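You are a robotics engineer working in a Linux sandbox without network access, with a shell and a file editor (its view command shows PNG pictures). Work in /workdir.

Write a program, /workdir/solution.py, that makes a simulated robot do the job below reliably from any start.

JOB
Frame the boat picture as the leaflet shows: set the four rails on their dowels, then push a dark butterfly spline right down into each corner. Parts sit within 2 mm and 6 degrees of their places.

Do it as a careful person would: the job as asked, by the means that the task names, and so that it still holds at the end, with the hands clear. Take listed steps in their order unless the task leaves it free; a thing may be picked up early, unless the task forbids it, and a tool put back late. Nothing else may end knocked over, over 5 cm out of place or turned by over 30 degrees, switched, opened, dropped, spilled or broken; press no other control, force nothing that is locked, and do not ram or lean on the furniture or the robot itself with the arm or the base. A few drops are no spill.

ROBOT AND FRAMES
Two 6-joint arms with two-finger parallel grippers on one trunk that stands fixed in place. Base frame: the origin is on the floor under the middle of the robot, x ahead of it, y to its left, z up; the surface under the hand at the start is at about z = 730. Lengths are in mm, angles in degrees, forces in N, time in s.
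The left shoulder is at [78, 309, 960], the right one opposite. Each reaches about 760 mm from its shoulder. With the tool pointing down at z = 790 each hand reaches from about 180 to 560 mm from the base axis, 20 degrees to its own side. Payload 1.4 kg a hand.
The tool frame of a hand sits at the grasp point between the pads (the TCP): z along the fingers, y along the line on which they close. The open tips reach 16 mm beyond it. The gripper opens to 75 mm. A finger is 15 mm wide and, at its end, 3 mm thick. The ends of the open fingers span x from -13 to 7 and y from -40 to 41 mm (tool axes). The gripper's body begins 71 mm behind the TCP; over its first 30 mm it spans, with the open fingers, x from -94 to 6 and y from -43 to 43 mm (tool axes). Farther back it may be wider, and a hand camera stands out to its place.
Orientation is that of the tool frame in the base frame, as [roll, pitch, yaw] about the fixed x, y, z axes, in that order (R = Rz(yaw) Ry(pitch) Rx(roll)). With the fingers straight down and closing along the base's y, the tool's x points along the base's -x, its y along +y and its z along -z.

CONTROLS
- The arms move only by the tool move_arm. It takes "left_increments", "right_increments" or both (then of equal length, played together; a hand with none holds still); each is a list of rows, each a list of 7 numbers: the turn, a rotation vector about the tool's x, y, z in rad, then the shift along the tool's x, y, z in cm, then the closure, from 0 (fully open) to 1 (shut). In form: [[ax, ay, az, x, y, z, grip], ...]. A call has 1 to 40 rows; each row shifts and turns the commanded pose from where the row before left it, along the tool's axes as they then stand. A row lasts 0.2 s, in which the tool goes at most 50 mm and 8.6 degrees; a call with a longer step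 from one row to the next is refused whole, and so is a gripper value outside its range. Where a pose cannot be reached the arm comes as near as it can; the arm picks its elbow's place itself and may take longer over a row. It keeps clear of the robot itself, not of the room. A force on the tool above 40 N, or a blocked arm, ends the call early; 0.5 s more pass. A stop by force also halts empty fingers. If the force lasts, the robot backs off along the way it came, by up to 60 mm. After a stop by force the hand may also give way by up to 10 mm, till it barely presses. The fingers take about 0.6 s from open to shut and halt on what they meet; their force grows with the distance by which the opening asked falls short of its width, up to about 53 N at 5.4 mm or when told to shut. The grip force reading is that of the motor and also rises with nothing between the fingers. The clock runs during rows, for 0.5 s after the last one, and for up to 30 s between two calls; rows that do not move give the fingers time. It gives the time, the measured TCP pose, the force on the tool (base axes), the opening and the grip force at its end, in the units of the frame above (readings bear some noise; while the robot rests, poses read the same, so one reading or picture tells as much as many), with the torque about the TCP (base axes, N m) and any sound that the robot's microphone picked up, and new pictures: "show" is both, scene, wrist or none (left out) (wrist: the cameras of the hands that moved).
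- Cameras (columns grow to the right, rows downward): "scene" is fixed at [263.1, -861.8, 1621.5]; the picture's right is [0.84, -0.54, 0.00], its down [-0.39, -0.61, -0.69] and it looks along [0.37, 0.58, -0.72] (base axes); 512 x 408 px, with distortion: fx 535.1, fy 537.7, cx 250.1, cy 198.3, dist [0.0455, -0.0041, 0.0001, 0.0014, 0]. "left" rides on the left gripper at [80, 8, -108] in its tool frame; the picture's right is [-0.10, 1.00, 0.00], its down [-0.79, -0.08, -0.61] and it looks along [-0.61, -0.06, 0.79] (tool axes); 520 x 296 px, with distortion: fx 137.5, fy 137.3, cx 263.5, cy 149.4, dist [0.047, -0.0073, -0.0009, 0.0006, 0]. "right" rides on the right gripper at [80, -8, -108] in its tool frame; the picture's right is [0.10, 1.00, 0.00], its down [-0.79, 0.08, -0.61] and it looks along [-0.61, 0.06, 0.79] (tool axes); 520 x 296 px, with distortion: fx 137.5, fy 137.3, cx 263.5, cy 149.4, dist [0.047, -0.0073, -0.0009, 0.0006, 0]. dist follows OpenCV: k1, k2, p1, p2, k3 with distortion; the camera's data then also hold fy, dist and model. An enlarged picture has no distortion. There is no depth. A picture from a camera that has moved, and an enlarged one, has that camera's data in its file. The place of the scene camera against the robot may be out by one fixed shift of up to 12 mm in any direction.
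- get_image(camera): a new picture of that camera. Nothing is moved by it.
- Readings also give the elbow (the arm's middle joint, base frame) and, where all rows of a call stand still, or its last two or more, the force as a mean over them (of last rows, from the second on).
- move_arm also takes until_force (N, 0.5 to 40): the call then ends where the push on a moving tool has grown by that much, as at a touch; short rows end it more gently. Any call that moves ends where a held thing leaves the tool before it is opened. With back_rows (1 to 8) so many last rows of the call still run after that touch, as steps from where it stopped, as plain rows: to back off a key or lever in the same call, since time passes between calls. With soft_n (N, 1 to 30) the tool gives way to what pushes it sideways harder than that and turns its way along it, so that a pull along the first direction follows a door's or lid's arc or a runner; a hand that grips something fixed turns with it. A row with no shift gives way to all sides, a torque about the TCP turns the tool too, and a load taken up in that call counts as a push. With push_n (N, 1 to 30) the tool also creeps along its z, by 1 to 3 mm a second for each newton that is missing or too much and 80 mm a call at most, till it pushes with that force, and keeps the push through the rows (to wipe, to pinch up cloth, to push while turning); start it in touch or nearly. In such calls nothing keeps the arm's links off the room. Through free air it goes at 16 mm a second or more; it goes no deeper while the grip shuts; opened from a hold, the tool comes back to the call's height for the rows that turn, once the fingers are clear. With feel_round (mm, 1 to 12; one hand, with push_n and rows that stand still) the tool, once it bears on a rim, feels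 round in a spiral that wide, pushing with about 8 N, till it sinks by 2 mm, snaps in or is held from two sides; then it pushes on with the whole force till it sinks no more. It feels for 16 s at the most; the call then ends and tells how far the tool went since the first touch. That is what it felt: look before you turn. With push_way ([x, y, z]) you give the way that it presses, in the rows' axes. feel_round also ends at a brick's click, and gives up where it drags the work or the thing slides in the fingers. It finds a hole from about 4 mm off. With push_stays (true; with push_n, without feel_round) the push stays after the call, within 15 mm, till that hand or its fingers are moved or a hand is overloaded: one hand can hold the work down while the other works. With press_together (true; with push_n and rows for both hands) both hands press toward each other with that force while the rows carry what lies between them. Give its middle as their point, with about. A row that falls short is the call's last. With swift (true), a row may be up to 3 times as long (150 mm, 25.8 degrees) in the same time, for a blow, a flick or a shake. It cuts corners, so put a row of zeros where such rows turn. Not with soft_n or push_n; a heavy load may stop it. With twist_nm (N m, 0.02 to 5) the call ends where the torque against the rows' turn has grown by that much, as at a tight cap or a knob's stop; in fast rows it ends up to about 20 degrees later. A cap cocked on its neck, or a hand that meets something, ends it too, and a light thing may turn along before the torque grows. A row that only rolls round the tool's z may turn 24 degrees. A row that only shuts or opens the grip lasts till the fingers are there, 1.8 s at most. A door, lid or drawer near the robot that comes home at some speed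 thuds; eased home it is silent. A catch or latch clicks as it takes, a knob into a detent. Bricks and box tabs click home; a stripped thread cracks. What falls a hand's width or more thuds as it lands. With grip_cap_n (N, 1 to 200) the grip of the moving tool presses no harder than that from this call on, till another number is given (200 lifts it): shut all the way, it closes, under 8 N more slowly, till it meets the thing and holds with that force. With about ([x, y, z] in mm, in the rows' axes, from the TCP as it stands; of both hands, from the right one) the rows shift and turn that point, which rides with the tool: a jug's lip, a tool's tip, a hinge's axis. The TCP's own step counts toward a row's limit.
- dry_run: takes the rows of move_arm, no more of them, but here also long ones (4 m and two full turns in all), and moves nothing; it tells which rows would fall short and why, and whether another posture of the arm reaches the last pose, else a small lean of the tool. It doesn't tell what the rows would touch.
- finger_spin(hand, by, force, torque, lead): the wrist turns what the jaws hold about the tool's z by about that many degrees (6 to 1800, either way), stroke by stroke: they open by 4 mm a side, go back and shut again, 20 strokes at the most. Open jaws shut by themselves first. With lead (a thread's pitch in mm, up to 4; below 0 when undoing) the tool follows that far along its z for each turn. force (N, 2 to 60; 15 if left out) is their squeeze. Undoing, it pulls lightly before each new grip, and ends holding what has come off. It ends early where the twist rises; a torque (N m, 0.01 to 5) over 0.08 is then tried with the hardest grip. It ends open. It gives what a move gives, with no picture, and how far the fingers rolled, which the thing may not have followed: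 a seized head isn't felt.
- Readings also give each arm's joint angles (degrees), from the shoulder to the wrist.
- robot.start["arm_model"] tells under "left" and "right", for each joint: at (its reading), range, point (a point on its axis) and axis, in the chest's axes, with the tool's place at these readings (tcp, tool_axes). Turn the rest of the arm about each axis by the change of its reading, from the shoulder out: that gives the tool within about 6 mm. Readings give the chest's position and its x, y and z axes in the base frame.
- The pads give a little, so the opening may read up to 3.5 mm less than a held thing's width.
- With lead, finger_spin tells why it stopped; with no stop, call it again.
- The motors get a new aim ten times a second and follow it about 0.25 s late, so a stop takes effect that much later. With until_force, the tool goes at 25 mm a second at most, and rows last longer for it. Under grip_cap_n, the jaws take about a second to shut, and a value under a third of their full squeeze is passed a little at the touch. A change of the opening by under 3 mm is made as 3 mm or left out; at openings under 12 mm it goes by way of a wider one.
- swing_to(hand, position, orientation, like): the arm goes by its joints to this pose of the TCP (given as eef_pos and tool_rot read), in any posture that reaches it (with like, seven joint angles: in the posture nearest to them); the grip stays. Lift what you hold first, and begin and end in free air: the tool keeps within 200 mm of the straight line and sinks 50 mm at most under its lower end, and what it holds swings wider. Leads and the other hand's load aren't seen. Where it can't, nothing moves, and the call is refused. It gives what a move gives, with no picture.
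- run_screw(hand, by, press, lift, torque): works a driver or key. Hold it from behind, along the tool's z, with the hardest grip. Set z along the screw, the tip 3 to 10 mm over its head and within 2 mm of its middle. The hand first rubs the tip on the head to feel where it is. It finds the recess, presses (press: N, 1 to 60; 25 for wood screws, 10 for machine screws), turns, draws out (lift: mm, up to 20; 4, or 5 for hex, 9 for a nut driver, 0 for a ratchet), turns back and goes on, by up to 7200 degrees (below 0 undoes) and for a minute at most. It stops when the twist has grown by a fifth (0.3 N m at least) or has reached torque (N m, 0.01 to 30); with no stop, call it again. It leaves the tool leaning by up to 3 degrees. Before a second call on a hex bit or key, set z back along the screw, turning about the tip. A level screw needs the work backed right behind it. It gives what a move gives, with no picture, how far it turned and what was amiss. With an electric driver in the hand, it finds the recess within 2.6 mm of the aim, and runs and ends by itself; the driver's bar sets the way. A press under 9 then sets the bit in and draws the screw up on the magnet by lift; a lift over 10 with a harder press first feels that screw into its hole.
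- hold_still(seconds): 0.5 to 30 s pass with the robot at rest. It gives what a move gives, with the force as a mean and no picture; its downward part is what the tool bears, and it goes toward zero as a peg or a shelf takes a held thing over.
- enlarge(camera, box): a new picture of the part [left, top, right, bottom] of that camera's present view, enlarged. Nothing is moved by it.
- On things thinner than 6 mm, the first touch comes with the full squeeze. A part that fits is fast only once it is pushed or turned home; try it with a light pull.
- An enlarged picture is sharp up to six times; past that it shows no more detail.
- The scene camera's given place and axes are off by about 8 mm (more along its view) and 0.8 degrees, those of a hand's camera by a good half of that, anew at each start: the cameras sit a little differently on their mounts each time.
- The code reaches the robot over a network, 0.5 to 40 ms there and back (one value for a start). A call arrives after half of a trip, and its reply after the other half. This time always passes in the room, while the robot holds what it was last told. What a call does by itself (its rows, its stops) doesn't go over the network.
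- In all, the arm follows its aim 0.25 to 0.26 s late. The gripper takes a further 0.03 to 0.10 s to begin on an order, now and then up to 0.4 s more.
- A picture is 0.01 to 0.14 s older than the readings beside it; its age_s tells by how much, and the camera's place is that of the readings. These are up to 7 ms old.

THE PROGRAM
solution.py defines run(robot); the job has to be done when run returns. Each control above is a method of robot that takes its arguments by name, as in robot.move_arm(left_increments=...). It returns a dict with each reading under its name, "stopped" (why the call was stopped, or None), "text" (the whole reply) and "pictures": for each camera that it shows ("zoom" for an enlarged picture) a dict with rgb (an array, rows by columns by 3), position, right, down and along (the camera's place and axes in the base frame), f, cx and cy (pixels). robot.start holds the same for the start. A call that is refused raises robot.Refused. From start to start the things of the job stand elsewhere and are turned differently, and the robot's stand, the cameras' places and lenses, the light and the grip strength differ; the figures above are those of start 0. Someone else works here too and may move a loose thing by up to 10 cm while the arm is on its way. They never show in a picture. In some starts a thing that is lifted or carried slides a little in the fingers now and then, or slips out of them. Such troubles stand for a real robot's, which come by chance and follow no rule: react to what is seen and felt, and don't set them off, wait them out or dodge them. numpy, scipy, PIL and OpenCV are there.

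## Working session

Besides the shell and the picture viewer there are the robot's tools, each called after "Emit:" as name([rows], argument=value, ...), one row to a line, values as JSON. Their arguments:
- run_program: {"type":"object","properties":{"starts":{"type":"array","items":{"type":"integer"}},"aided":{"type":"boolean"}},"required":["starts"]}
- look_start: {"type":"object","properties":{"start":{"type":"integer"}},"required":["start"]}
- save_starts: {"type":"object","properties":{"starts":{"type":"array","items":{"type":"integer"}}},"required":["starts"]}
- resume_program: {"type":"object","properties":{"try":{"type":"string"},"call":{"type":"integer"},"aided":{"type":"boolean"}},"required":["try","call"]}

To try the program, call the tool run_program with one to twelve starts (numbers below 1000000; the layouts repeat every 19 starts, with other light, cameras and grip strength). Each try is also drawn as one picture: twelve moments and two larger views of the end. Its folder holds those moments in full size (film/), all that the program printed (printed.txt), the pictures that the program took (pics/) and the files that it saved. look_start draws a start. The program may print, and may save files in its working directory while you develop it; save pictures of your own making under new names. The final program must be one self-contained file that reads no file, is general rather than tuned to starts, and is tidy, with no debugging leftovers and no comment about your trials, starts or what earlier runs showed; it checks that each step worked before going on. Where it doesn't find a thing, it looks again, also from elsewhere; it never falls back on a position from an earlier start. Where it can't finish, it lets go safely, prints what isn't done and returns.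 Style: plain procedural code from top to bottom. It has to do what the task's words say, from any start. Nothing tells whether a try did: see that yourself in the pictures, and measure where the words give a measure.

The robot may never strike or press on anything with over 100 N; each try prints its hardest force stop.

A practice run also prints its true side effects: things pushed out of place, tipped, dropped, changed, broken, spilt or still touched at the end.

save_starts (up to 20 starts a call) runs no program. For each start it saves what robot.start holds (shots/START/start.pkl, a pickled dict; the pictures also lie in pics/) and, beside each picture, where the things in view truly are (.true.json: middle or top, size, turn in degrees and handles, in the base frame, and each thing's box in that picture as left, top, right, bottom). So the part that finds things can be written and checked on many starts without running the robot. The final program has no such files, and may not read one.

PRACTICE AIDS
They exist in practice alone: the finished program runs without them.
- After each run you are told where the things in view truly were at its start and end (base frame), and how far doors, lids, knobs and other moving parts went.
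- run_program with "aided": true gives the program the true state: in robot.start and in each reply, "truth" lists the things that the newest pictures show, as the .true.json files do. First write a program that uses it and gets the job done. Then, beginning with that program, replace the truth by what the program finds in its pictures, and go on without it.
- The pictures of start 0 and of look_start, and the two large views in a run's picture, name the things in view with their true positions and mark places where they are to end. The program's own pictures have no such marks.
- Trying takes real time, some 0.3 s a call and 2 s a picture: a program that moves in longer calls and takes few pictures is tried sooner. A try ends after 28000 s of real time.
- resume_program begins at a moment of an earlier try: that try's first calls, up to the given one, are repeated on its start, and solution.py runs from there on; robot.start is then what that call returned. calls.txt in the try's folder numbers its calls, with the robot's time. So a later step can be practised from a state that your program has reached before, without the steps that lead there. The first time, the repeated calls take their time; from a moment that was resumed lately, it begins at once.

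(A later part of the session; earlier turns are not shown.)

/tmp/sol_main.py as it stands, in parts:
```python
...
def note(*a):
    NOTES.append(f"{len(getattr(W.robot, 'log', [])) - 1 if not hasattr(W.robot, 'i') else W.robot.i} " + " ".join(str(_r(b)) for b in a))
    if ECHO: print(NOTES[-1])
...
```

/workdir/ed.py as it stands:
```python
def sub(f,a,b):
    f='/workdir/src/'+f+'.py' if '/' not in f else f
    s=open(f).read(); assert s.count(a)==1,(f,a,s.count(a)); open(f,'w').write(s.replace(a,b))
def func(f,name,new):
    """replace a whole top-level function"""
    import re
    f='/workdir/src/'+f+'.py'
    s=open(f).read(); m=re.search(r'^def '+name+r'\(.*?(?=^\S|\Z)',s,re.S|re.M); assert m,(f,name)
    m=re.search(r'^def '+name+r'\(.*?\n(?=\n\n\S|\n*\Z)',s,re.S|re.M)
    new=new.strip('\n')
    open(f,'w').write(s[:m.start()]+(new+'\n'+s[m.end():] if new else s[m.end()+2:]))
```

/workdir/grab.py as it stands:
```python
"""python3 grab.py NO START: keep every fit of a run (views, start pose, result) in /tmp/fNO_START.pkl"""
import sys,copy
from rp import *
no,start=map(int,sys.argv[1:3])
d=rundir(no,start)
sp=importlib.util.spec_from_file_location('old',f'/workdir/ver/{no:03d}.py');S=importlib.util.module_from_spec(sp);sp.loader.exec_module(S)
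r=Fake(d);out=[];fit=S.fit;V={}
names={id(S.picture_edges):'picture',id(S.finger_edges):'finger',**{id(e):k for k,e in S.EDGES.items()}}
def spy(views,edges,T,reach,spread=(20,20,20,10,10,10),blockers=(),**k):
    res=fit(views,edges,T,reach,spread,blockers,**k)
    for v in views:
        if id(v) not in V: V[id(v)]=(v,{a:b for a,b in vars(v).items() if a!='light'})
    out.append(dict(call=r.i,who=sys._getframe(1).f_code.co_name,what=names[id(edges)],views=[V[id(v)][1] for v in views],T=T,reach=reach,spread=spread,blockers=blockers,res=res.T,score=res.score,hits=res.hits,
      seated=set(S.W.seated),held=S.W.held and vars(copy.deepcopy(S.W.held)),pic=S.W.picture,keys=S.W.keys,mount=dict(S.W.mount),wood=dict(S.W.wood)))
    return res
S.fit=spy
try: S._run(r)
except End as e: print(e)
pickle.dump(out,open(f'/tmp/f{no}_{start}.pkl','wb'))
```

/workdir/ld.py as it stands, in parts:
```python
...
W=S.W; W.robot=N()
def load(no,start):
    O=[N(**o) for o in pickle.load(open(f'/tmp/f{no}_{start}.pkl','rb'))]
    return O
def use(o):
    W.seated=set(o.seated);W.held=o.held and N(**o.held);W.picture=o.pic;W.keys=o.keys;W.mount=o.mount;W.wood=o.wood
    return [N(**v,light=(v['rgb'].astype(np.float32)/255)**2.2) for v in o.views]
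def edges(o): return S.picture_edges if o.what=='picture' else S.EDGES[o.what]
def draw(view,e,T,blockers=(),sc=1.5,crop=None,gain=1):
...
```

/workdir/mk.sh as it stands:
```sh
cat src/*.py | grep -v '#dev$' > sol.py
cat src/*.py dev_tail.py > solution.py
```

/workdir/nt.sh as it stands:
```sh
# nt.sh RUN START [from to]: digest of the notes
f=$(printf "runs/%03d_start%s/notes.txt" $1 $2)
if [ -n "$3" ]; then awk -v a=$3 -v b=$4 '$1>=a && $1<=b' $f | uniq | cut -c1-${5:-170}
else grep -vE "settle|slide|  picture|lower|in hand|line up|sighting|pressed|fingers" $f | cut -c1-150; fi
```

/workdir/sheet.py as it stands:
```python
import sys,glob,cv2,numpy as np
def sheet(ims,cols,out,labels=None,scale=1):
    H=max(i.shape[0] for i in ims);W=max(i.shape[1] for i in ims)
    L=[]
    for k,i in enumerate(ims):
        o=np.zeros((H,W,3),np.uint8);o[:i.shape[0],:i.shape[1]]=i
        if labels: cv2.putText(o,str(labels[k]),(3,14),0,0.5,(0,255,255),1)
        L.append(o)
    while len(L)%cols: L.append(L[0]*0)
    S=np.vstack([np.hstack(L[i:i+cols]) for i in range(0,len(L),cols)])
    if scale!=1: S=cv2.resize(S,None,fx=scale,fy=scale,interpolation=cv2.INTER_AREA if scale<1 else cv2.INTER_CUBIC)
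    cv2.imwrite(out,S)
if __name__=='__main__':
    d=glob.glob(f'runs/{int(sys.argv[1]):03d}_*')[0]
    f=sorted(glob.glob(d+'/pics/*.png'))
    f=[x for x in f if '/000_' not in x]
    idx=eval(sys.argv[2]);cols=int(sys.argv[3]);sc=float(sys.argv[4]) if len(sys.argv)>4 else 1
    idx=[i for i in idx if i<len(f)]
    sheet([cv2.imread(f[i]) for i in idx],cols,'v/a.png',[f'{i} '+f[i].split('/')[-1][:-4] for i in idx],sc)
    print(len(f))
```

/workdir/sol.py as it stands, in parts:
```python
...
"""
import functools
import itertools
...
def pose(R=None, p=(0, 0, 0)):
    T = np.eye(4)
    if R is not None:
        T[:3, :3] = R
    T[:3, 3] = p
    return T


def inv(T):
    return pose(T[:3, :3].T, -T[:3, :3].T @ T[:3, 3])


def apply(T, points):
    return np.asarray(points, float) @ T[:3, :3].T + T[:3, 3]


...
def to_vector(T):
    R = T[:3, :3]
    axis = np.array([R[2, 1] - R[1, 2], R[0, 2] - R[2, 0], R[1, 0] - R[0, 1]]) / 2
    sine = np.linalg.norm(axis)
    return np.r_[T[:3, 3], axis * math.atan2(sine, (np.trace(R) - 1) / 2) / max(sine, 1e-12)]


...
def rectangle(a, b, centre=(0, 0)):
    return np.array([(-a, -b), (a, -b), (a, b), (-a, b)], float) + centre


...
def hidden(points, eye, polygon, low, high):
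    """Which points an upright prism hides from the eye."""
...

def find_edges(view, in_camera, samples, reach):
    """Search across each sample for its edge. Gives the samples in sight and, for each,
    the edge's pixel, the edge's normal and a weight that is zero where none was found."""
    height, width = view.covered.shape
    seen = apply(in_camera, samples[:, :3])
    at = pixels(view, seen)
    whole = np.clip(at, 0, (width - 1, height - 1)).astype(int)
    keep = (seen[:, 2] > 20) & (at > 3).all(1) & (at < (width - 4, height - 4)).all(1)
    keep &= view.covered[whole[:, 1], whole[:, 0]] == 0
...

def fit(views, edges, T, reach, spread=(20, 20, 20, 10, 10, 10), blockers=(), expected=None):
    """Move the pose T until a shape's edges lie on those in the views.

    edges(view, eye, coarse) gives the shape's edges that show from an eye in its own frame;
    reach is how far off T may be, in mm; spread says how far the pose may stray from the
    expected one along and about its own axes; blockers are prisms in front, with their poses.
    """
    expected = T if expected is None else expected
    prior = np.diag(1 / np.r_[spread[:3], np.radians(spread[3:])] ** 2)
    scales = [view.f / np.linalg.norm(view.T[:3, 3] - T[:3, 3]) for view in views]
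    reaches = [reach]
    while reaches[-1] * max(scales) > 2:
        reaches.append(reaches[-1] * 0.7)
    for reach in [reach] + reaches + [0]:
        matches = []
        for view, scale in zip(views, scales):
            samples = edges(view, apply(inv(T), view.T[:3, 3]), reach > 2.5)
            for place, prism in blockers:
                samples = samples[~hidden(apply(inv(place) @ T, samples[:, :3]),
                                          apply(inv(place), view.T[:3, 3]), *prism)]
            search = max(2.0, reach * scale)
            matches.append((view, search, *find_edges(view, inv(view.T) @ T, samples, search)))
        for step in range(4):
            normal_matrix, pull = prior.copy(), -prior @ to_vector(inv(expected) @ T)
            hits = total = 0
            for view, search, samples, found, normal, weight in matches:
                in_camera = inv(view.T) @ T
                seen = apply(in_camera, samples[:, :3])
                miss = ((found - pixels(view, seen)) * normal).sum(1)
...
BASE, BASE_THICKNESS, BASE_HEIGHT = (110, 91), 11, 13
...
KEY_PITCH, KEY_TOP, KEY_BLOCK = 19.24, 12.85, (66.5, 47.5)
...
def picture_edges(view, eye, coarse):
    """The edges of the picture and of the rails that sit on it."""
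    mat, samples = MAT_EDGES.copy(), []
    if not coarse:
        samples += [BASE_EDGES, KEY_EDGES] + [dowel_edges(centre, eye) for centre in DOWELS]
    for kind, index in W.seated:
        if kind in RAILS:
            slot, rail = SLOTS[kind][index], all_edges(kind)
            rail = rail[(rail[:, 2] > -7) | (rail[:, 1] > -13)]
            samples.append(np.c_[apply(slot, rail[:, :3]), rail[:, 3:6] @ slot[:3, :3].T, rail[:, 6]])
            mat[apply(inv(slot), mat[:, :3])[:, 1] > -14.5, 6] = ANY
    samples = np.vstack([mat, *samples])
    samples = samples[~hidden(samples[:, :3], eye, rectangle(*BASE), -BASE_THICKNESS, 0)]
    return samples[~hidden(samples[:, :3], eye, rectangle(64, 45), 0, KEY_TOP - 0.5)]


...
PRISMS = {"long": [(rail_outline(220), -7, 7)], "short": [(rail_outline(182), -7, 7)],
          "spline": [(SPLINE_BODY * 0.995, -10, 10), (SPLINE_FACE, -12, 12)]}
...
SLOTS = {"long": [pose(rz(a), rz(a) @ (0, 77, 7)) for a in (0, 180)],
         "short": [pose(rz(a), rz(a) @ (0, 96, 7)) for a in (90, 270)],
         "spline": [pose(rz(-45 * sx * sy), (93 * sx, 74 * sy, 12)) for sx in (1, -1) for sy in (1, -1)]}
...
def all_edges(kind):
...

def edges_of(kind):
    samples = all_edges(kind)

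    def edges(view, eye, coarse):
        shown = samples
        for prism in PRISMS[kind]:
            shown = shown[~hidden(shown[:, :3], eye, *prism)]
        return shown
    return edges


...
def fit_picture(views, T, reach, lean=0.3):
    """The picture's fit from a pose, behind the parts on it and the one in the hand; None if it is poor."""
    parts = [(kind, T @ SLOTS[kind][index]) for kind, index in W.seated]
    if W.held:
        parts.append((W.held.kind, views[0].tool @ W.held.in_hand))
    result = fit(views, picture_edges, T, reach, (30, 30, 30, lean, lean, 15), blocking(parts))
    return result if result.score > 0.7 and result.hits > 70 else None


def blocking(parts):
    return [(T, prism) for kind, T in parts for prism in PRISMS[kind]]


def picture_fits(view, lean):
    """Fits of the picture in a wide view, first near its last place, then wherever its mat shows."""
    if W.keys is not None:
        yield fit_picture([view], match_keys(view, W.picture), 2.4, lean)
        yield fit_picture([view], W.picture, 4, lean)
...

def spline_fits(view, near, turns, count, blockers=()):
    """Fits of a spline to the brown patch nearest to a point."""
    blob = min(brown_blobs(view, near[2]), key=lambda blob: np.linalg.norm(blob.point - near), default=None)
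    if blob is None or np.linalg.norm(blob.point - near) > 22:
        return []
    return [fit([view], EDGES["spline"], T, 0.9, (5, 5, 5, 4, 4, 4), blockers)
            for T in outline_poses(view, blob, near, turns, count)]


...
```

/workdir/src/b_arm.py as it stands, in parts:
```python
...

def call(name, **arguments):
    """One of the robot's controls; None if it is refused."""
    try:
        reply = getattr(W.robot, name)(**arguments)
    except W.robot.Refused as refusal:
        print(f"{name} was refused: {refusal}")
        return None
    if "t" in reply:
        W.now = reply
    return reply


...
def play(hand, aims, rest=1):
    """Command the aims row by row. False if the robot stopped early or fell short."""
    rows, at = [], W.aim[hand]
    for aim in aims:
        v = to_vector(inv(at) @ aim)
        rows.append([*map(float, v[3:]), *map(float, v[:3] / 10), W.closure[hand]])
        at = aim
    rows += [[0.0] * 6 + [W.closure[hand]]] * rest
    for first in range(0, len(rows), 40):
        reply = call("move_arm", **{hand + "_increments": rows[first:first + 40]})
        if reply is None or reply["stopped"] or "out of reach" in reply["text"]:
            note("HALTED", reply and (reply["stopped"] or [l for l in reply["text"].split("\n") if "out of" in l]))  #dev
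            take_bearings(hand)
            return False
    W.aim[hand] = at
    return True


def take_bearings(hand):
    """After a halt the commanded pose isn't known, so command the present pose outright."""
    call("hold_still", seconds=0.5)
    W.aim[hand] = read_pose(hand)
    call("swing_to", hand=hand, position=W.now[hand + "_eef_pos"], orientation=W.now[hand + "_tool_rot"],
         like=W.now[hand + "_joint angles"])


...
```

View /workdir/runs/012_start6/film.png

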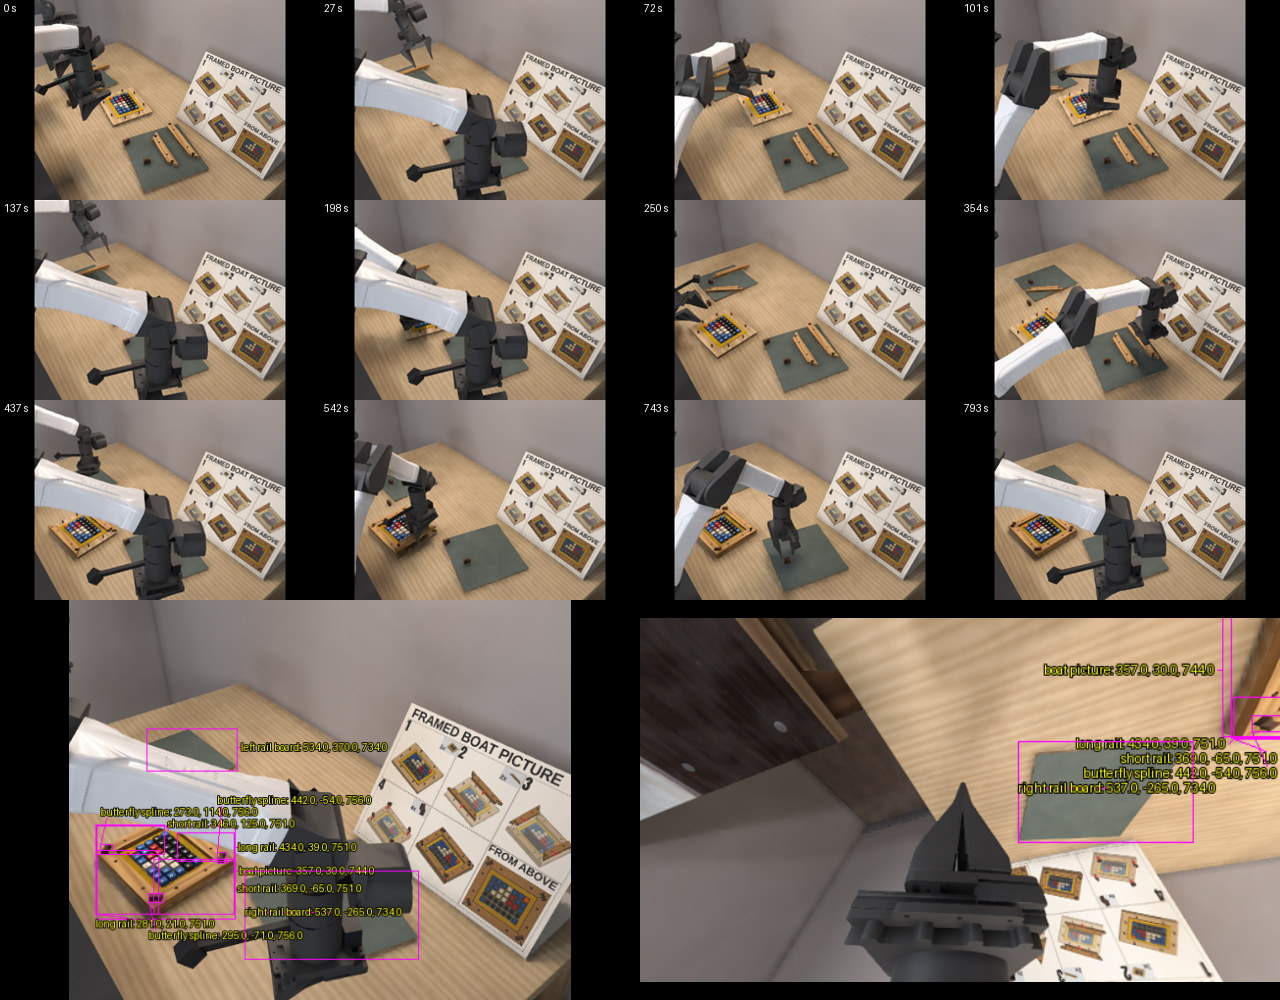

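```bash
cd /workdir; sh nt.sh 12 0 1024 1102 140; echo; sh nt.sh 12 0 510 596 140 | grep -v "in hand"
```

```text
1024   shut 21.0 22.0 [0.8, 0.6, -0.2] [-3.6, -1.8, 1.5]
1026     in hand 0.87 115 [0.0, -0.4, 0.4, -0.5, 0.1, 0.3]
1026 put in spline 3
1028     picture 0.88 226 [1.4, 0.8, -1.6, -0.3, 0.1, -0.1]
1029     in hand 0.93 125 [0.1, 0.1, -0.2, -0.0, 0.3, -0.1]
1031     in hand 0.78 90 [-0.9, 3.3, 8.5, 26.5, 8.2, 0.1]
1032 put in spline 3
1034     picture 0.86 656 [-0.7, -0.1, 0.5, -0.3, 0.5, 0.3]
1035     in hand 0.87 117 [-0.0, 0.0, -0.0, -0.0, 0.1, 0.0]
1037     in hand 0.86 108 [-0.1, -0.0, 0.1, -0.0, -0.0, 0.2]
1037     picture 0.55 232 [0.3, -0.4, -0.6, 0.1, -0.1, 0.0]
1037     picture 0.63 332 [0.4, -1.2, -0.6, -0.3, -0.1, -0.5]
1038 put in spline 3
1040     picture 0.75 456 [0.5, 0.6, -0.7, 0.2, 0.1, -1.5]
1040     picture 0.85 681 [0.1, -0.2, -0.1, -0.3, 0.5, -0.1]
1041     in hand 0.85 114 [0.0, 0.0, -0.1, -0.0, 0.0, -0.1]
1043     in hand 0.9 113 [-0.1, -0.4, 0.8, 0.1, -0.0, 0.2]
1043     picture 0.67 308 [0.2, 0.2, -0.9, -0.0, 0.1, 0.3]
1043     picture 0.64 292 [0.3, -0.8, -0.9, 0.0, -0.0, 0.3]
1044 put in spline 3
1046     picture 0.85 671 [-0.9, -0.0, 0.3, -0.2, 0.4, 0.1]
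1047     in hand 0.87 118 [-0.0, -0.0, 0.1, 0.0, 0.0, 0.0]
1049     in hand 0.84 106 [-0.1, -0.3, 0.6, 0.1, -0.2, 0.2]
1049     picture 0.65 288 [0.0, -0.1, -0.9, 0.1, 0.0, 0.1]
1049     picture 0.63 299 [0.3, -0.7, -1.3, 0.1, -0.0, 0.3]
1050 put in spline 3
1052     picture 0.88 577 [-0.0, 0.8, 0.2, -0.3, 0.4, -0.1]
1053     in hand 0.87 117 [-0.0, 0.0, -0.0, -0.0, -0.0, -0.1]
1055     in hand 0.82 103 [-0.1, 0.1, -0.2, -0.0, -0.1, 0.2]
1055     picture 0.74 230 [0.1, 0.5, -1.1, -0.0, 0.0, 0.1]
1055     picture 0.64 280 [0.3, -0.3, -1.5, 0.1, -0.0, 0.3]
1055    line up 3.36 30.03 [-2.1, 2.6, 30.0, 0.1, 0.1, -0.1]
1057     in hand 0.81 101 [-0.1, -0.4, 0.7, 0.0, -0.3, 0.2]
1057     picture 0.65 354 [0.2, -0.4, -0.2, -0.1, 0.1, 0.2]
1057     picture 0.73 444 [0.1, -0.6, -0.1, -0.1, 0.2, 0.2]
1057    line up 3.77 23.38 [-2.9, 2.4, 23.4, 0.1, -0.1, -0.4]
1059     in hand 0.74 93 [-0.1, -0.2, 0.3, -0.0, -0.1, 0.4]
1059     picture 0.59 233 [0.4, -0.5, -1.2, 0.1, 0.0, -0.1]
1059     picture 0.68 278 [0.5, -1.1, -1.5, -0.1, -0.0, -0.2]
1060 put in spline 3
1062     picture 0.85 623 [-0.3, -0.0, 0.1, -0.3, 0.4, -0.4]
1062     picture 0.85 619 [-0.2, -0.0, 0.1, -0.3, 0.4, -0.4]
1063     in hand 0.87 117 [-0.0, -0.0, 0.0, -0.0, 0.0, 0.0]
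1065     in hand 0.82 102 [-0.1, -0.2, 0.5, 0.1, -0.3, 0.1]
1065     picture 0.7 307 [0.1, 0.1, -0.7, 0.0, 0.0, 0.2]
1065     picture 0.55 279 [0.1, -0.6, -0.8, -0.0, -0.0, 0.2]
1065    line up 3.33 29.04 [-1.8, 2.7, 29.1, -0.0, 0.2, 0.3]
1067     in hand 0.75 94 [-0.1, 0.0, 0.1, 0.1, -0.2, 0.2]
1067     picture 0.68 338 [0.5, -0.6, 0.2, -0.2, -0.0, -0.1]
1067     picture 0.73 365 [0.3, -0.9, 0.4, -0.0, 0.1, 0.1]
1067    line up 3.77 21.24 [-3.7, 0.3, 21.3, -0.1, 0.2, -0.1]
1069     in hand 0.79 99 [-0.1, -0.3, 0.7, 0.2, -0.2, 0.3]
1069     picture 0.74 466 [-0.0, -0.2, -0.5, -0.1, 0.1, -0.0]
1069     picture 0.75 470 [-0.0, -0.3, -0.5, -0.1, 0.1, -0.0]
1069    line up 2.3 21.3 [-1.1, 2.0, 21.3, 0.2, -0.2, -0.3]
1071     in hand 0.77 97 [-0.1, -0.1, 0.1, -0.1, -0.2, 0.2]
1071     picture 0.76 385 [-0.3, 0.1, -0.5, -0.2, 0.2, 0.0]
1071     picture 0.73 452 [-0.3, 0.2, -0.5, -0.1, 0.2, 0.1]
1071    line up 1.09 20.55 [-0.5, 0.9, 20.6, 0.1, -0.1, -0.4]
1073     in hand 0.73 92 [-0.0, 0.1, -0.2, -0.0, -0.1, 0.4]
1073     picture 0.79 354 [0.0, -0.1, -0.7, -0.2, 0.3, 0.1]
1073     picture 0.74 443 [0.1, 0.2, -0.6, -0.1, 0.2, 0.1]
1073    line up 1.39 18.83 [-0.0, 1.3, 18.9, 0.2, -0.2, -0.4]
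1075     in hand 0.77 97 [-0.0, -0.1, 0.2, -0.2, 0.1, 0.6]
1075     picture 0.79 353 [0.1, 0.1, -1.4, 0.1, -0.1, 0.0]
1075     picture 0.72 381 [0.1, 0.1, -1.4, 0.1, -0.1, 0.0]
1075    line up 0.87 19.17 [0.5, 0.6, 19.2, 0.1, -0.0, -0.3]
1077     in hand 0.75 95 [-0.0, -0.0, 0.0, -0.1, -0.2, 0.3]
1077     picture 0.79 377 [-0.5, 0.2, 1.0, 0.1, 0.2, 0.0]
1077     picture 0.77 369 [-0.6, 0.3, 1.1, 0.0, 0.3, 0.0]
1077    line up 1.24 17.39 [0.7, 0.9, 17.4, 0.1, 0.1, 0.3]
1079     in hand 0.74 93 [-0.1, 0.0, -0.0, -0.1, -0.2, 0.1]
1079     picture 0.79 255 [0.2, 0.2, -0.2, 0.3, 0.3, 0.0]
1079     picture 0.78 259 [0.2, 0.5, -0.3, -0.0, 0.3, -0.1]
1079    line up 0.46 16.27 [-0.2, -0.3, 16.3, -0.2, 0.1, 0.3]
1080    lower [-0.5, -0.9, 8.7, -0.4, 0.2, 0.3] [-7.5, -4.2, 3.9] [-1.6, 2.8, 2.2]
1081    lower [-0.1, -0.9, 5.0, -0.4, 0.2, 0.3] [-7.5, -3.7, 3.2] [-0.9, 3.2, 2.2]
1084     picture 0.78 552 [-0.3, -0.7, 1.3, 0.3, -0.3, -0.3]
1084     picture 0.88 640 [-0.7, -2.0, 2.0, -0.1, 0.1, -0.7]
1085     picture 0.8 379 [-0.1, -0.0, 0.3, 0.0, -0.2, 0.2]
1085 inspect spline 3 0.83 143 [1.51, -0.04, 1.7] [0.4, -0.2, 0.8, -1.5, -5.0, -0.7] 22.25
1088     picture 0.39 288 [0.6, -0.1, -0.4, 0.0, -0.0, -0.3]
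1088     picture 0.89 524 [-0.3, 2.3, -1.3, 0.0, 0.2, 0.4]
1088       settle [6.4, 1.3, 14.3] 0.58 [-1.3, -1.0, 19.3] [-5.0, 4.6, 0.0]
1089       settle [2.2, 2.9, 3.3] 0.31 [-5.6, -1.3, 6.5] [-0.9, 1.2, 2.2]
1090       settle [1.0, 1.3, 0.4] 0.27 [-6.8, -2.8, 4.7] [-2.4, 3.4, 1.4]
1090       settle [1.0, 1.3, 8.4] 0.27 [-6.8, -2.8, 12.7] [-2.4, 3.4, 1.4]
1091       settle [0.6, 1.1, 2.8] 0.38 [-7.6, -3.3, 6.0] [0.6, -0.5, 3.1]
1092       settle [0.3, 0.9, 0.2] 0.15 [-7.9, -3.9, 4.5] [0.3, -0.4, 1.1]
1093   pressed [0.6, 0.2, 2.3] 0.16 [-8.0, -4.2, 5.5] [-0.7, 0.2, 2.2]
1094   pressed [-0.5, 0.4, 0.7] 0.23 [-8.3, -4.2, 2.5] [0.5, 1.2, 4.8]
1095   pressed [-0.4, 0.3, 0.2] 0.49 [-8.0, -4.4, -0.5] [-0.4, 2.4, 8.8]
1096   pressed [-1.1, 0.2, -0.7] 0.7 [-7.9, -4.4, -3.5] [5.9, -1.9, 15.1]
1097   pressed [-1.1, 0.2, -1.2] 0.8 [-7.4, -4.5, -6.5] [2.2, 1.5, 17.2]
1099     picture 0.42 293 [0.2, 0.2, -0.3, -0.0, -0.0, 0.2]
1099     picture 0.95 704 [0.5, -1.6, 0.9, -0.0, -0.1, -0.3]
1100     picture 0.9 381 [0.2, -0.0, 0.3, 0.0, -0.3, 0.0]
1100 inspect spline 3 0.68 126 [0.81, 0.5, 0.86] [-0.1, -0.6, 0.7, -0.8, 1.0, -0.0] 19.78

510 put in short 0
512     picture 0.95 768 [0.7, -0.0, -0.4, -0.5, 0.1, -0.0]
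517     picture 0.96 174 [-0.5, -1.5, 0.0, -0.1, 0.2, -0.2]
517    line up 1.76 29.33 [1.7, 0.3, 29.4, 0.0, -0.2, 0.2]
520     picture 0.98 164 [0.1, -0.8, -0.1, -0.1, 0.1, -0.0]
520    line up 1.35 25.1 [1.2, 0.6, 25.1, -0.1, -0.1, 0.2]
523     picture 0.97 157 [0.3, -0.3, 0.1, -0.2, 0.0, -0.1]
523    line up 1.74 19.91 [0.9, 1.3, 20.0, 0.2, -0.1, 0.2]
526     picture 0.96 158 [-0.1, -0.1, 0.2, -0.2, -0.0, 0.0]
526    line up 1.23 18.9 [0.8, 0.8, 19.0, 0.2, -0.1, 0.2]
529     picture 0.96 150 [0.1, 0.7, -0.2, -0.2, 0.0, 0.1]
529    line up 1.5 18.89 [0.6, -1.4, 18.9, -0.4, 0.1, 0.0]
532     picture 0.97 156 [-0.2, -0.9, 0.1, -0.2, 0.0, -0.1]
532    line up 0.68 17.44 [0.5, -0.5, 17.5, -0.1, -0.1, -0.0]
533    lower [0.2, 0.2, 11.2, -0.0, -0.0, -0.2] [-1.7, -3.7, -1.5] [-0.2, 0.6, 6.5]
534    lower [0.2, 0.4, 8.3, 0.1, -0.0, -0.2] [-1.6, -3.8, -1.8] [0.2, -0.2, 9.1]
535    lower [-0.7, 1.4, 6.6, 0.3, 0.6, -0.3] [-0.3, -3.8, -8.9] [-0.2, 2.9, 20.2]
536 put in short 0
538     picture 0.95 934 [-0.6, -0.8, 1.4, -0.4, 0.0, 0.5]
543     picture 0.82 106 [0.2, -0.1, -1.9, 0.1, 0.0, 0.0]
543    line up 3.32 31.35 [2.8, 0.9, 32.8, -0.2, -2.5, 0.6]
546     picture 0.89 167 [-0.5, -0.3, 0.2, -0.1, 0.1, 0.0]
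546    line up 1.66 24.65 [1.0, -1.1, 25.1, -0.2, -0.7, 0.3]
549     picture 0.93 154 [0.2, -0.2, -0.1, -0.2, 0.1, -0.0]
549    line up 1.51 21.07 [1.3, 0.6, 21.2, 0.4, -0.2, 0.2]
552     picture 0.89 153 [-0.2, -0.1, 0.1, -0.2, 0.1, -0.1]
552    line up 0.95 19.83 [0.8, -0.5, 19.9, -0.1, 0.1, 0.0]
555     picture 0.93 142 [0.2, -0.1, -0.3, -0.2, 0.1, 0.0]
555    line up 0.93 19.2 [0.8, -0.4, 19.3, -0.1, 0.1, -0.1]
558     picture 0.93 150 [0.0, 0.0, -0.2, -0.2, 0.1, -0.0]
558    line up 1.04 18.96 [0.8, -0.6, 19.0, -0.2, 0.1, -0.1]
561     picture 0.87 75 [0.2, -0.5, -1.0, 0.1, 0.0, -0.2]
561    line up 0.35 18.51 [0.2, 0.3, 18.6, -0.1, 0.2, 0.0]
562    lower [-1.0, 0.8, 13.5, 0.1, 0.4, -0.1] [-2.3, -3.6, -2.7] [-1.5, 3.7, 9.5]
563    lower [-1.9, 1.1, 8.5, 0.4, 0.7, -0.2] [-1.5, -3.1, -3.2] [-0.7, 2.5, 10.4]
564    lower [-2.7, 1.8, 6.9, 0.3, 1.5, -0.2] [-0.5, -3.0, -10.6] [1.7, 4.4, 23.1]
565 put in short 0
567     picture 0.92 851 [-1.6, -1.2, 2.3, -0.2, 0.1, 0.2]
572     picture 0.92 163 [0.1, 0.8, -1.6, -0.1, 0.1, 0.2]
572    line up 4.35 30.05 [3.9, -0.3, 31.7, -0.6, -2.8, 0.4]
575     picture 0.92 185 [-0.1, 0.2, 0.1, -0.4, 0.1, -0.0]
575    line up 1.3 24.97 [1.2, 0.0, 25.4, -0.5, -0.7, 0.2]
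578     picture 0.82 129 [0.2, -0.4, 0.4, -0.1, 0.1, -0.0]
578     picture 0.85 132 [0.2, -0.4, 0.4, -0.1, 0.1, -0.0]
578    line up 1.01 19.89 [0.7, 0.6, 20.0, 0.1, -0.2, 0.0]
581     picture 0.87 146 [-0.1, 0.0, -0.5, -0.2, 0.2, 0.0]
581    line up 1.16 18.65 [0.8, 0.8, 18.8, 0.3, -0.2, 0.0]
584     picture 0.9 152 [-0.2, 0.1, -0.3, -0.1, 0.1, -0.0]
584    line up 0.8 18.21 [0.1, -0.7, 18.2, -0.3, -0.0, -0.1]
587     picture 0.89 149 [-0.2, -0.2, -0.1, -0.1, 0.1, 0.0]
587    line up 0.23 16.95 [0.1, 0.1, 17.0, -0.1, -0.1, -0.1]
588    lower [-0.9, 0.3, 9.7, 0.2, 0.1, -0.2] [-1.9, -4.3, 1.7] [-5.6, 3.7, 1.6]
589    lower [-0.8, -0.2, 7.9, 0.1, 0.0, -0.2] [-2.3, -4.0, 1.8] [-2.8, 2.8, 1.5]
590    lower [-1.6, 0.3, 1.7, 0.2, 0.7, -0.1] [-1.5, -3.8, -0.3] [0.1, 0.5, 3.2]
591    lower [-2.4, 0.5, 0.6, 0.3, 1.1, -0.0] [-1.0, -3.5, -1.4] [0.0, 2.2, 5.5]
594     picture 0.95 1101 [-0.0, -0.3, 0.8, -0.3, 0.1, -0.3]
596     picture 0.92 373 [-0.1, 0.4, 0.2, -0.1, 0.0, 0.3]
596 inspect short 0 0.98 235 [0.04, -0.03, 0.07] [0.0, 0.0, 0.0, -0.0, 0.1, 0.0] 17.5
```

```bash
cd /workdir; sh mk.sh; time python grab.py 12 0; cat > q8.py <<'E'
from ld import *
O=load(12,0)
ims=[]
for o in O:
    if o.what=='picture' and o.call in (1037,1049,1059,1088) :
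        v=use(o); print(o.call,o.who,o.score,o.hits,v[0].rgb.shape,v[0].f)
        if len(ims)<4 and o.call not in [c for c,_ in ims]: ims.append((o.call,draw(v[0],edges(o),o.res,o.blockers,sc=1.5)))
cv2.imwrite('v/a.png',np.vstack([np.hstack([ims[0][1],ims[1][1]]),np.hstack([ims[2][1],ims[3][1]])]))
E
python q8.py
```

```text
[('long', 0), ('long', 1), ('short', 0), ('short', 1), ('spline', 0), ('spline', 1), ('spline', 2), ('spline', 3)]
1037 fit_picture 0.5510688836104513 232 (295, 520, 3) 407.9
1037 fit_picture 0.6323809523809524 332 (295, 520, 3) 407.9
1049 fit_picture 0.647191011235955 288 (295, 520, 3) 407.9
1049 fit_picture 0.6348195329087049 299 (295, 520, 3) 407.9
1059 fit_picture 0.5913705583756346 233 (295, 520, 3) 407.9
1059 fit_picture 0.6813725490196079 278 (295, 520, 3) 407.9
1088 fit_picture 0.3855421686746988 288 (295, 520, 3) 287.1
1088 fit_picture 0.891156462585034 524 (295, 520, 3) 287.1
real	1m3.970s
user	1m2.952s
sys	0m1.346s
```

View /workdir/v/a.png

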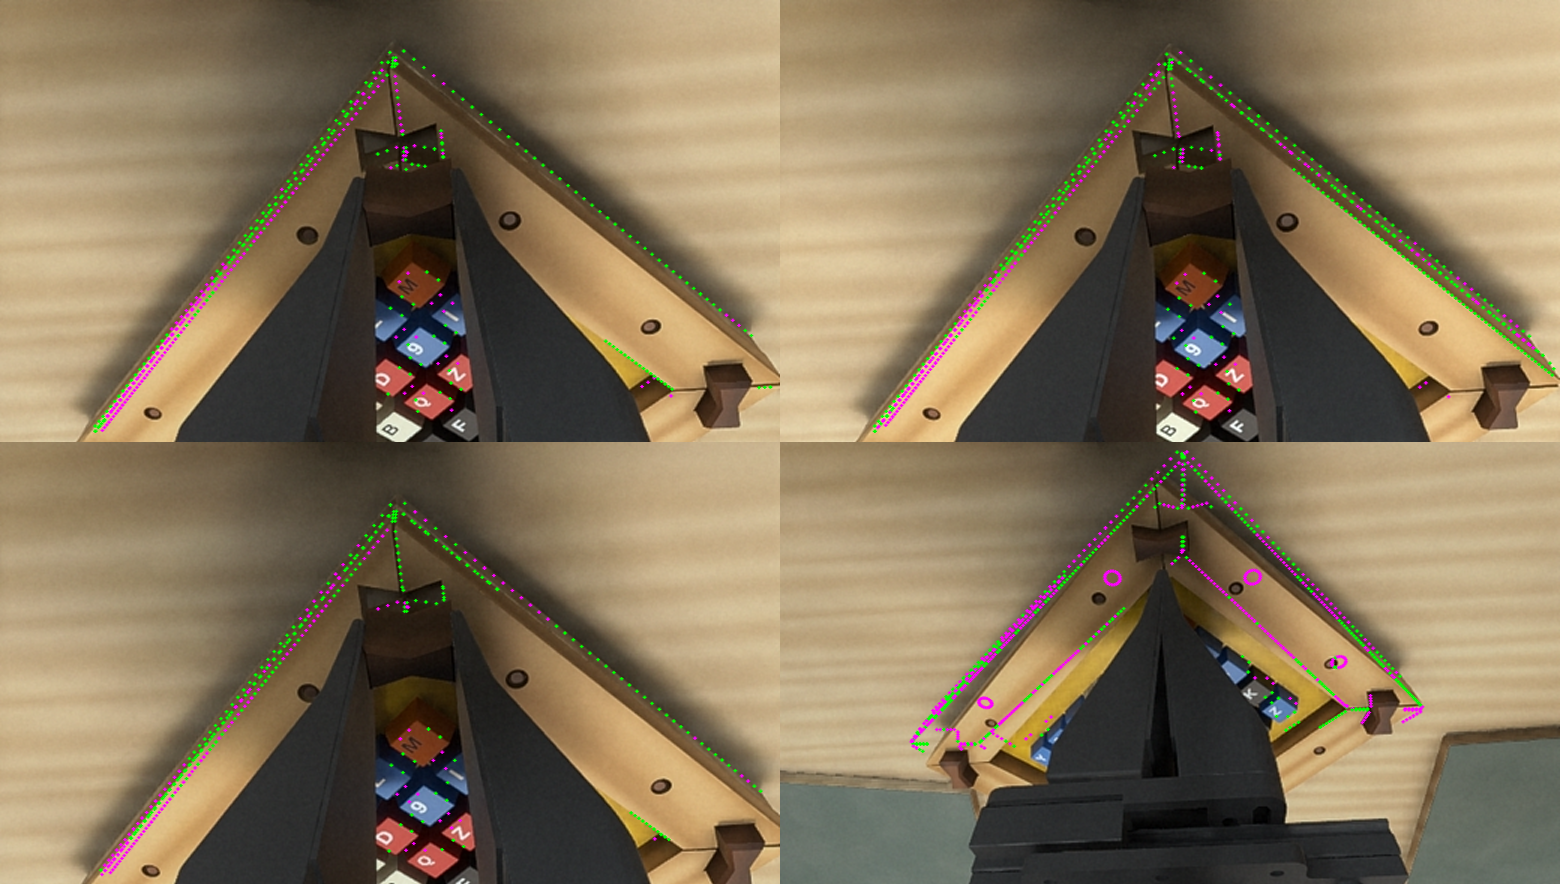

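```bash
cd /workdir; cat > e6.py <<'E'
from ed import *
# refusals
func('b_arm','call','''
def call(name, **arguments):
    reply = getattr(W.robot, name)(**arguments)
    if "t" in reply:
        W.now = reply
    return reply
''')
sub('b_arm','if reply is None or reply["stopped"] or','if reply["stopped"] or')
sub('b_arm','note("HALTED", reply and (reply["stopped"] or [l for l in reply["text"].split("\\n") if "out of" in l]))','note("HALTED", [l for l in reply["text"].split("\\n") if "out of" in l])')
sub('b_arm','''    call("swing_to", hand=hand, position=W.now[hand + "_eef_pos"], orientation=W.now[hand + "_tool_rot"],
         like=W.now[hand + "_joint angles"])
''','''    with contextlib.suppress(W.robot.Refused):
        call("swing_to", hand=hand, position=W.now[hand + "_eef_pos"], orientation=W.now[hand + "_tool_rot"],
             like=W.now[hand + "_joint angles"])
''')
sub('a_head','import functools','import contextlib\nimport functools')
# hiding
sub('c_cam','''def find_edges(''','''def in_sight(samples, eye, blockers):
    """The samples that none of the blockers, each a pose and a prism, hides from the eye."""
    for place, prism in blockers:
        samples = samples[~hidden(apply(inv(place), samples[:, :3]), apply(inv(place), eye), *prism)]
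    return samples


def find_edges(''')
sub('c_cam','''            samples = edges(view, apply(inv(T), view.T[:3, 3]), reach > 2.5)
            for place, prism in blockers:
                samples = samples[~hidden(apply(inv(place) @ T, samples[:, :3]),
                                          apply(inv(place), view.T[:3, 3]), *prism)]
''','''            eye = apply(inv(T), view.T[:3, 3])
            samples = in_sight(edges(view, eye, reach > 2.5), eye, [(inv(T) @ place, prism) for place, prism in blockers])
''')
sub('c_cam','blockers=(), expected=None):','blockers=()):')
sub('c_cam','''    reach is how far off T may be, in mm; spread says how far the pose may stray from the
    expected one along and about its own axes; blockers are prisms in front, with their poses.
    """
    expected = T if expected is None else expected
''','''    reach is how far off T may be, in mm; spread says how far the pose may stray from T
    along and about its own axes; blockers are prisms in front, with their poses.
    """
    expected = T
''')
sub('d_shapes','''    samples = np.vstack([mat, *samples])
    samples = samples[~hidden(samples[:, :3], eye, rectangle(*BASE), -BASE_THICKNESS, 0)]
    return samples[~hidden(samples[:, :3], eye, rectangle(64, 45), 0, KEY_TOP - 0.5)]
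''','''    solids = [(pose(), (rectangle(*BASE), -BASE_THICKNESS, 0)), (pose(), (rectangle(64, 45), 0, KEY_TOP - 0.5))]
    solids += blocking((kind, SLOTS[kind][index]) for kind, index in W.seated)
    return in_sight(np.vstack([mat, *samples]), eye, solids)
''')
func('d_shapes','edges_of','''
def blocking(parts):
    return [(T, prism) for kind, T in parts for prism in PRISMS[kind]]


def edges_of(kind):
    return lambda view, eye, coarse: in_sight(all_edges(kind), eye, blocking([(kind, pose())]))
''')
func('e_look','blocking','')
sub('e_look','''    """The picture's fit from a pose, behind the parts on it and the one in the hand; None if it is poor."""
    parts = [(kind, T @ SLOTS[kind][index]) for kind, index in W.seated]
    if W.held:
        parts.append((W.held.kind, views[0].tool @ W.held.in_hand))
    result = fit(views, picture_edges, T, reach, (30, 30, 30, lean, lean, 15), blocking(parts))
''','''    """The picture's fit from a pose, behind the part in the hand; None if it is poor."""
    held = [(W.held.kind, views[0].tool @ W.held.in_hand)] if W.held else []
    result = fit(views, picture_edges, T, reach, (30, 30, 30, lean, lean, 15), blocking(held))
''')
E
python e6.py; sh mk.sh; cat > q8.py <<'E'
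from ld import *
O=load(12,0)
ims=[];st=[]
for o in O:
    if o.what=='picture' and o.call>660 and len(o.views)==1 and o.reach<2:
        v=use(o); r=S.fit(v,S.picture_edges,o.T,o.reach,o.spread,S.blocking([(W.held.kind,v[0].tool@W.held.in_hand)] if W.held else []))
        print(o.call,round(o.score,2),o.hits,'->',round(r.score,2),r.hits,S.to_vector(S.inv(o.res)@r.T)*S.DEG)
        if o.call in (1037,1049,1059,1079): ims.append(draw(v[0],edges(o),r.T,o.blockers[-2:],sc=1.5))
cv2.imwrite('v/a.png',np.vstack([np.hstack(ims[:2]),np.hstack(ims[2:4])]))
E
python q8.py
```

```text
691 0.73 593 -> 0.77 628 [ 0.1 -0.3 -0.2 -0.  -0.  -0. ]
693 0.95 600 -> 0.92 698 [-0.  0.  0.  0.  0. -0.]
695 0.92 710 -> 0.92 715 [ 0.  0. -0.  0.  0. -0.]
697 0.93 622 -> 0.93 717 [-0.  0.  0.  0.  0. -0.]
831 0.95 630 -> 0.9 780 [ 0.1 -0.  -0.  -0.1 -0.1 -0. ]
833 0.91 596 -> 0.9 722 [-0.   0.  -0.1 -0.   0.   0. ]
835 0.91 533 -> 0.9 682 [ 0.1  0.  -0.1 -0.1 -0.  -0. ]
837 0.95 492 -> 0.91 681 [ 0.   0.  -0.1 -0.2 -0.1  0. ]
941 0.9 234 -> 0.89 238 [ 0.   0.1 -0.1 -0.  -0.  -0. ]
943 0.95 221 -> 0.9 228 [-0.  0.  0. -0.  0. -0.]
945 0.9 222 -> 0.9 228 [-0.  0. -0. -0. -0. -0.]
947 0.89 219 -> 0.89 221 [-0.  0. -0. -0. -0. -0.]
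949 0.98 199 -> 0.89 213 [-0.  0.  0. -0.  0. -0.]
952 0.91 62 -> 0.9 234 [-0.6 -0.8  2.2 -0.1  0.   0. ]
958 0.89 98 -> 0.9 240 [-0.3 -0.7  1.4 -0.1  0.   0.2]
960 0.9 227 -> 0.91 234 [-0.  0. -0. -0. -0. -0.]
962 0.95 220 -> 0.9 224 [-0.  0. -0. -0.  0. -0.]
964 0.96 221 -> 0.9 225 [-0.  0. -0. -0.  0. -0.]
966 0.9 218 -> 0.89 220 [ 0.  0. -0. -0. -0. -0.]
968 0.91 220 -> 0.9 221 [-0.   0.1 -0.  -0.  -0.  -0. ]
970 0.93 215 -> 0.89 218 [-0. -0.  0. -0.  0.  0.]
972 0.95 205 -> 0.9 218 [-0.  -0.1  0.1 -0.   0.   0. ]
975 0.98 204 -> 0.91 230 [-0.  0.  0. -0.  0. -0.]
977 0.9 196 -> 0.88 219 [ 0.  0. -0.  0. -0.  0.]
979 0.94 217 -> 0.89 229 [-0.  -0.   0.1 -0.   0.   0. ]
981 0.84 84 -> 0.9 232 [ 1.   0.2 -1.3 -0.1 -0.   0.4]
983 0.97 71 -> 0.9 233 [ 0.2 -0.1 -0.1 -0.1  0.   0.1]
985 0.96 213 -> 0.9 220 [-0.  0.  0. -0. -0. -0.]
987 0.93 230 -> 0.92 234 [-0.  0. -0. -0.  0. -0.]
1037 0.55 232 -> 0.64 462 [ 0.5 -0.  -0.7 -0.1 -0.1  0.1]
1043 0.67 308 -> 0.62 445 [ 0.2 -0.4 -0.2  0.1 -0.2  0. ]
1049 0.65 288 -> 0.64 460 [ 0.4 -0.  -0.6 -0.1 -0.2  0.1]
1055 0.74 230 -> 0.65 489 [ 0.3 -0.6 -0.4  0.2 -0.   0.2]
1057 0.65 354 -> 0.73 481 [-0.  -0.   0.1  0.  -0.   0.1]
1059 0.59 233 -> 0.68 430 [-0.2  0.   0.3  0.  -0.1  0.1]
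1065 0.7 307 -> 0.64 476 [ 0.4 -0.2 -0.4  0.1 -0.2  0.1]
1067 0.68 338 -> 0.68 414 [ 0.   0.   0.1  0.2 -0.   0.1]
1069 0.74 466 -> 0.74 473 [-0. -0.  0. -0. -0. -0.]
1071 0.76 385 -> 0.72 446 [ 0.1  0.2 -0.   0.1 -0.1  0.1]
1073 0.79 354 -> 0.73 450 [ 0.2  0.4 -0.   0.1 -0.2  0.1]
1075 0.79 353 -> 0.7 423 [-0.3  0.1  0.5 -0.   0.3 -0. ]
1077 0.79 377 -> 0.73 433 [ 0.   0.1  0.   0.  -0.   0. ]
1079 0.79 255 -> 0.67 383 [ 0.1  0.1 -0.  -0.  -0.1  0. ]
```

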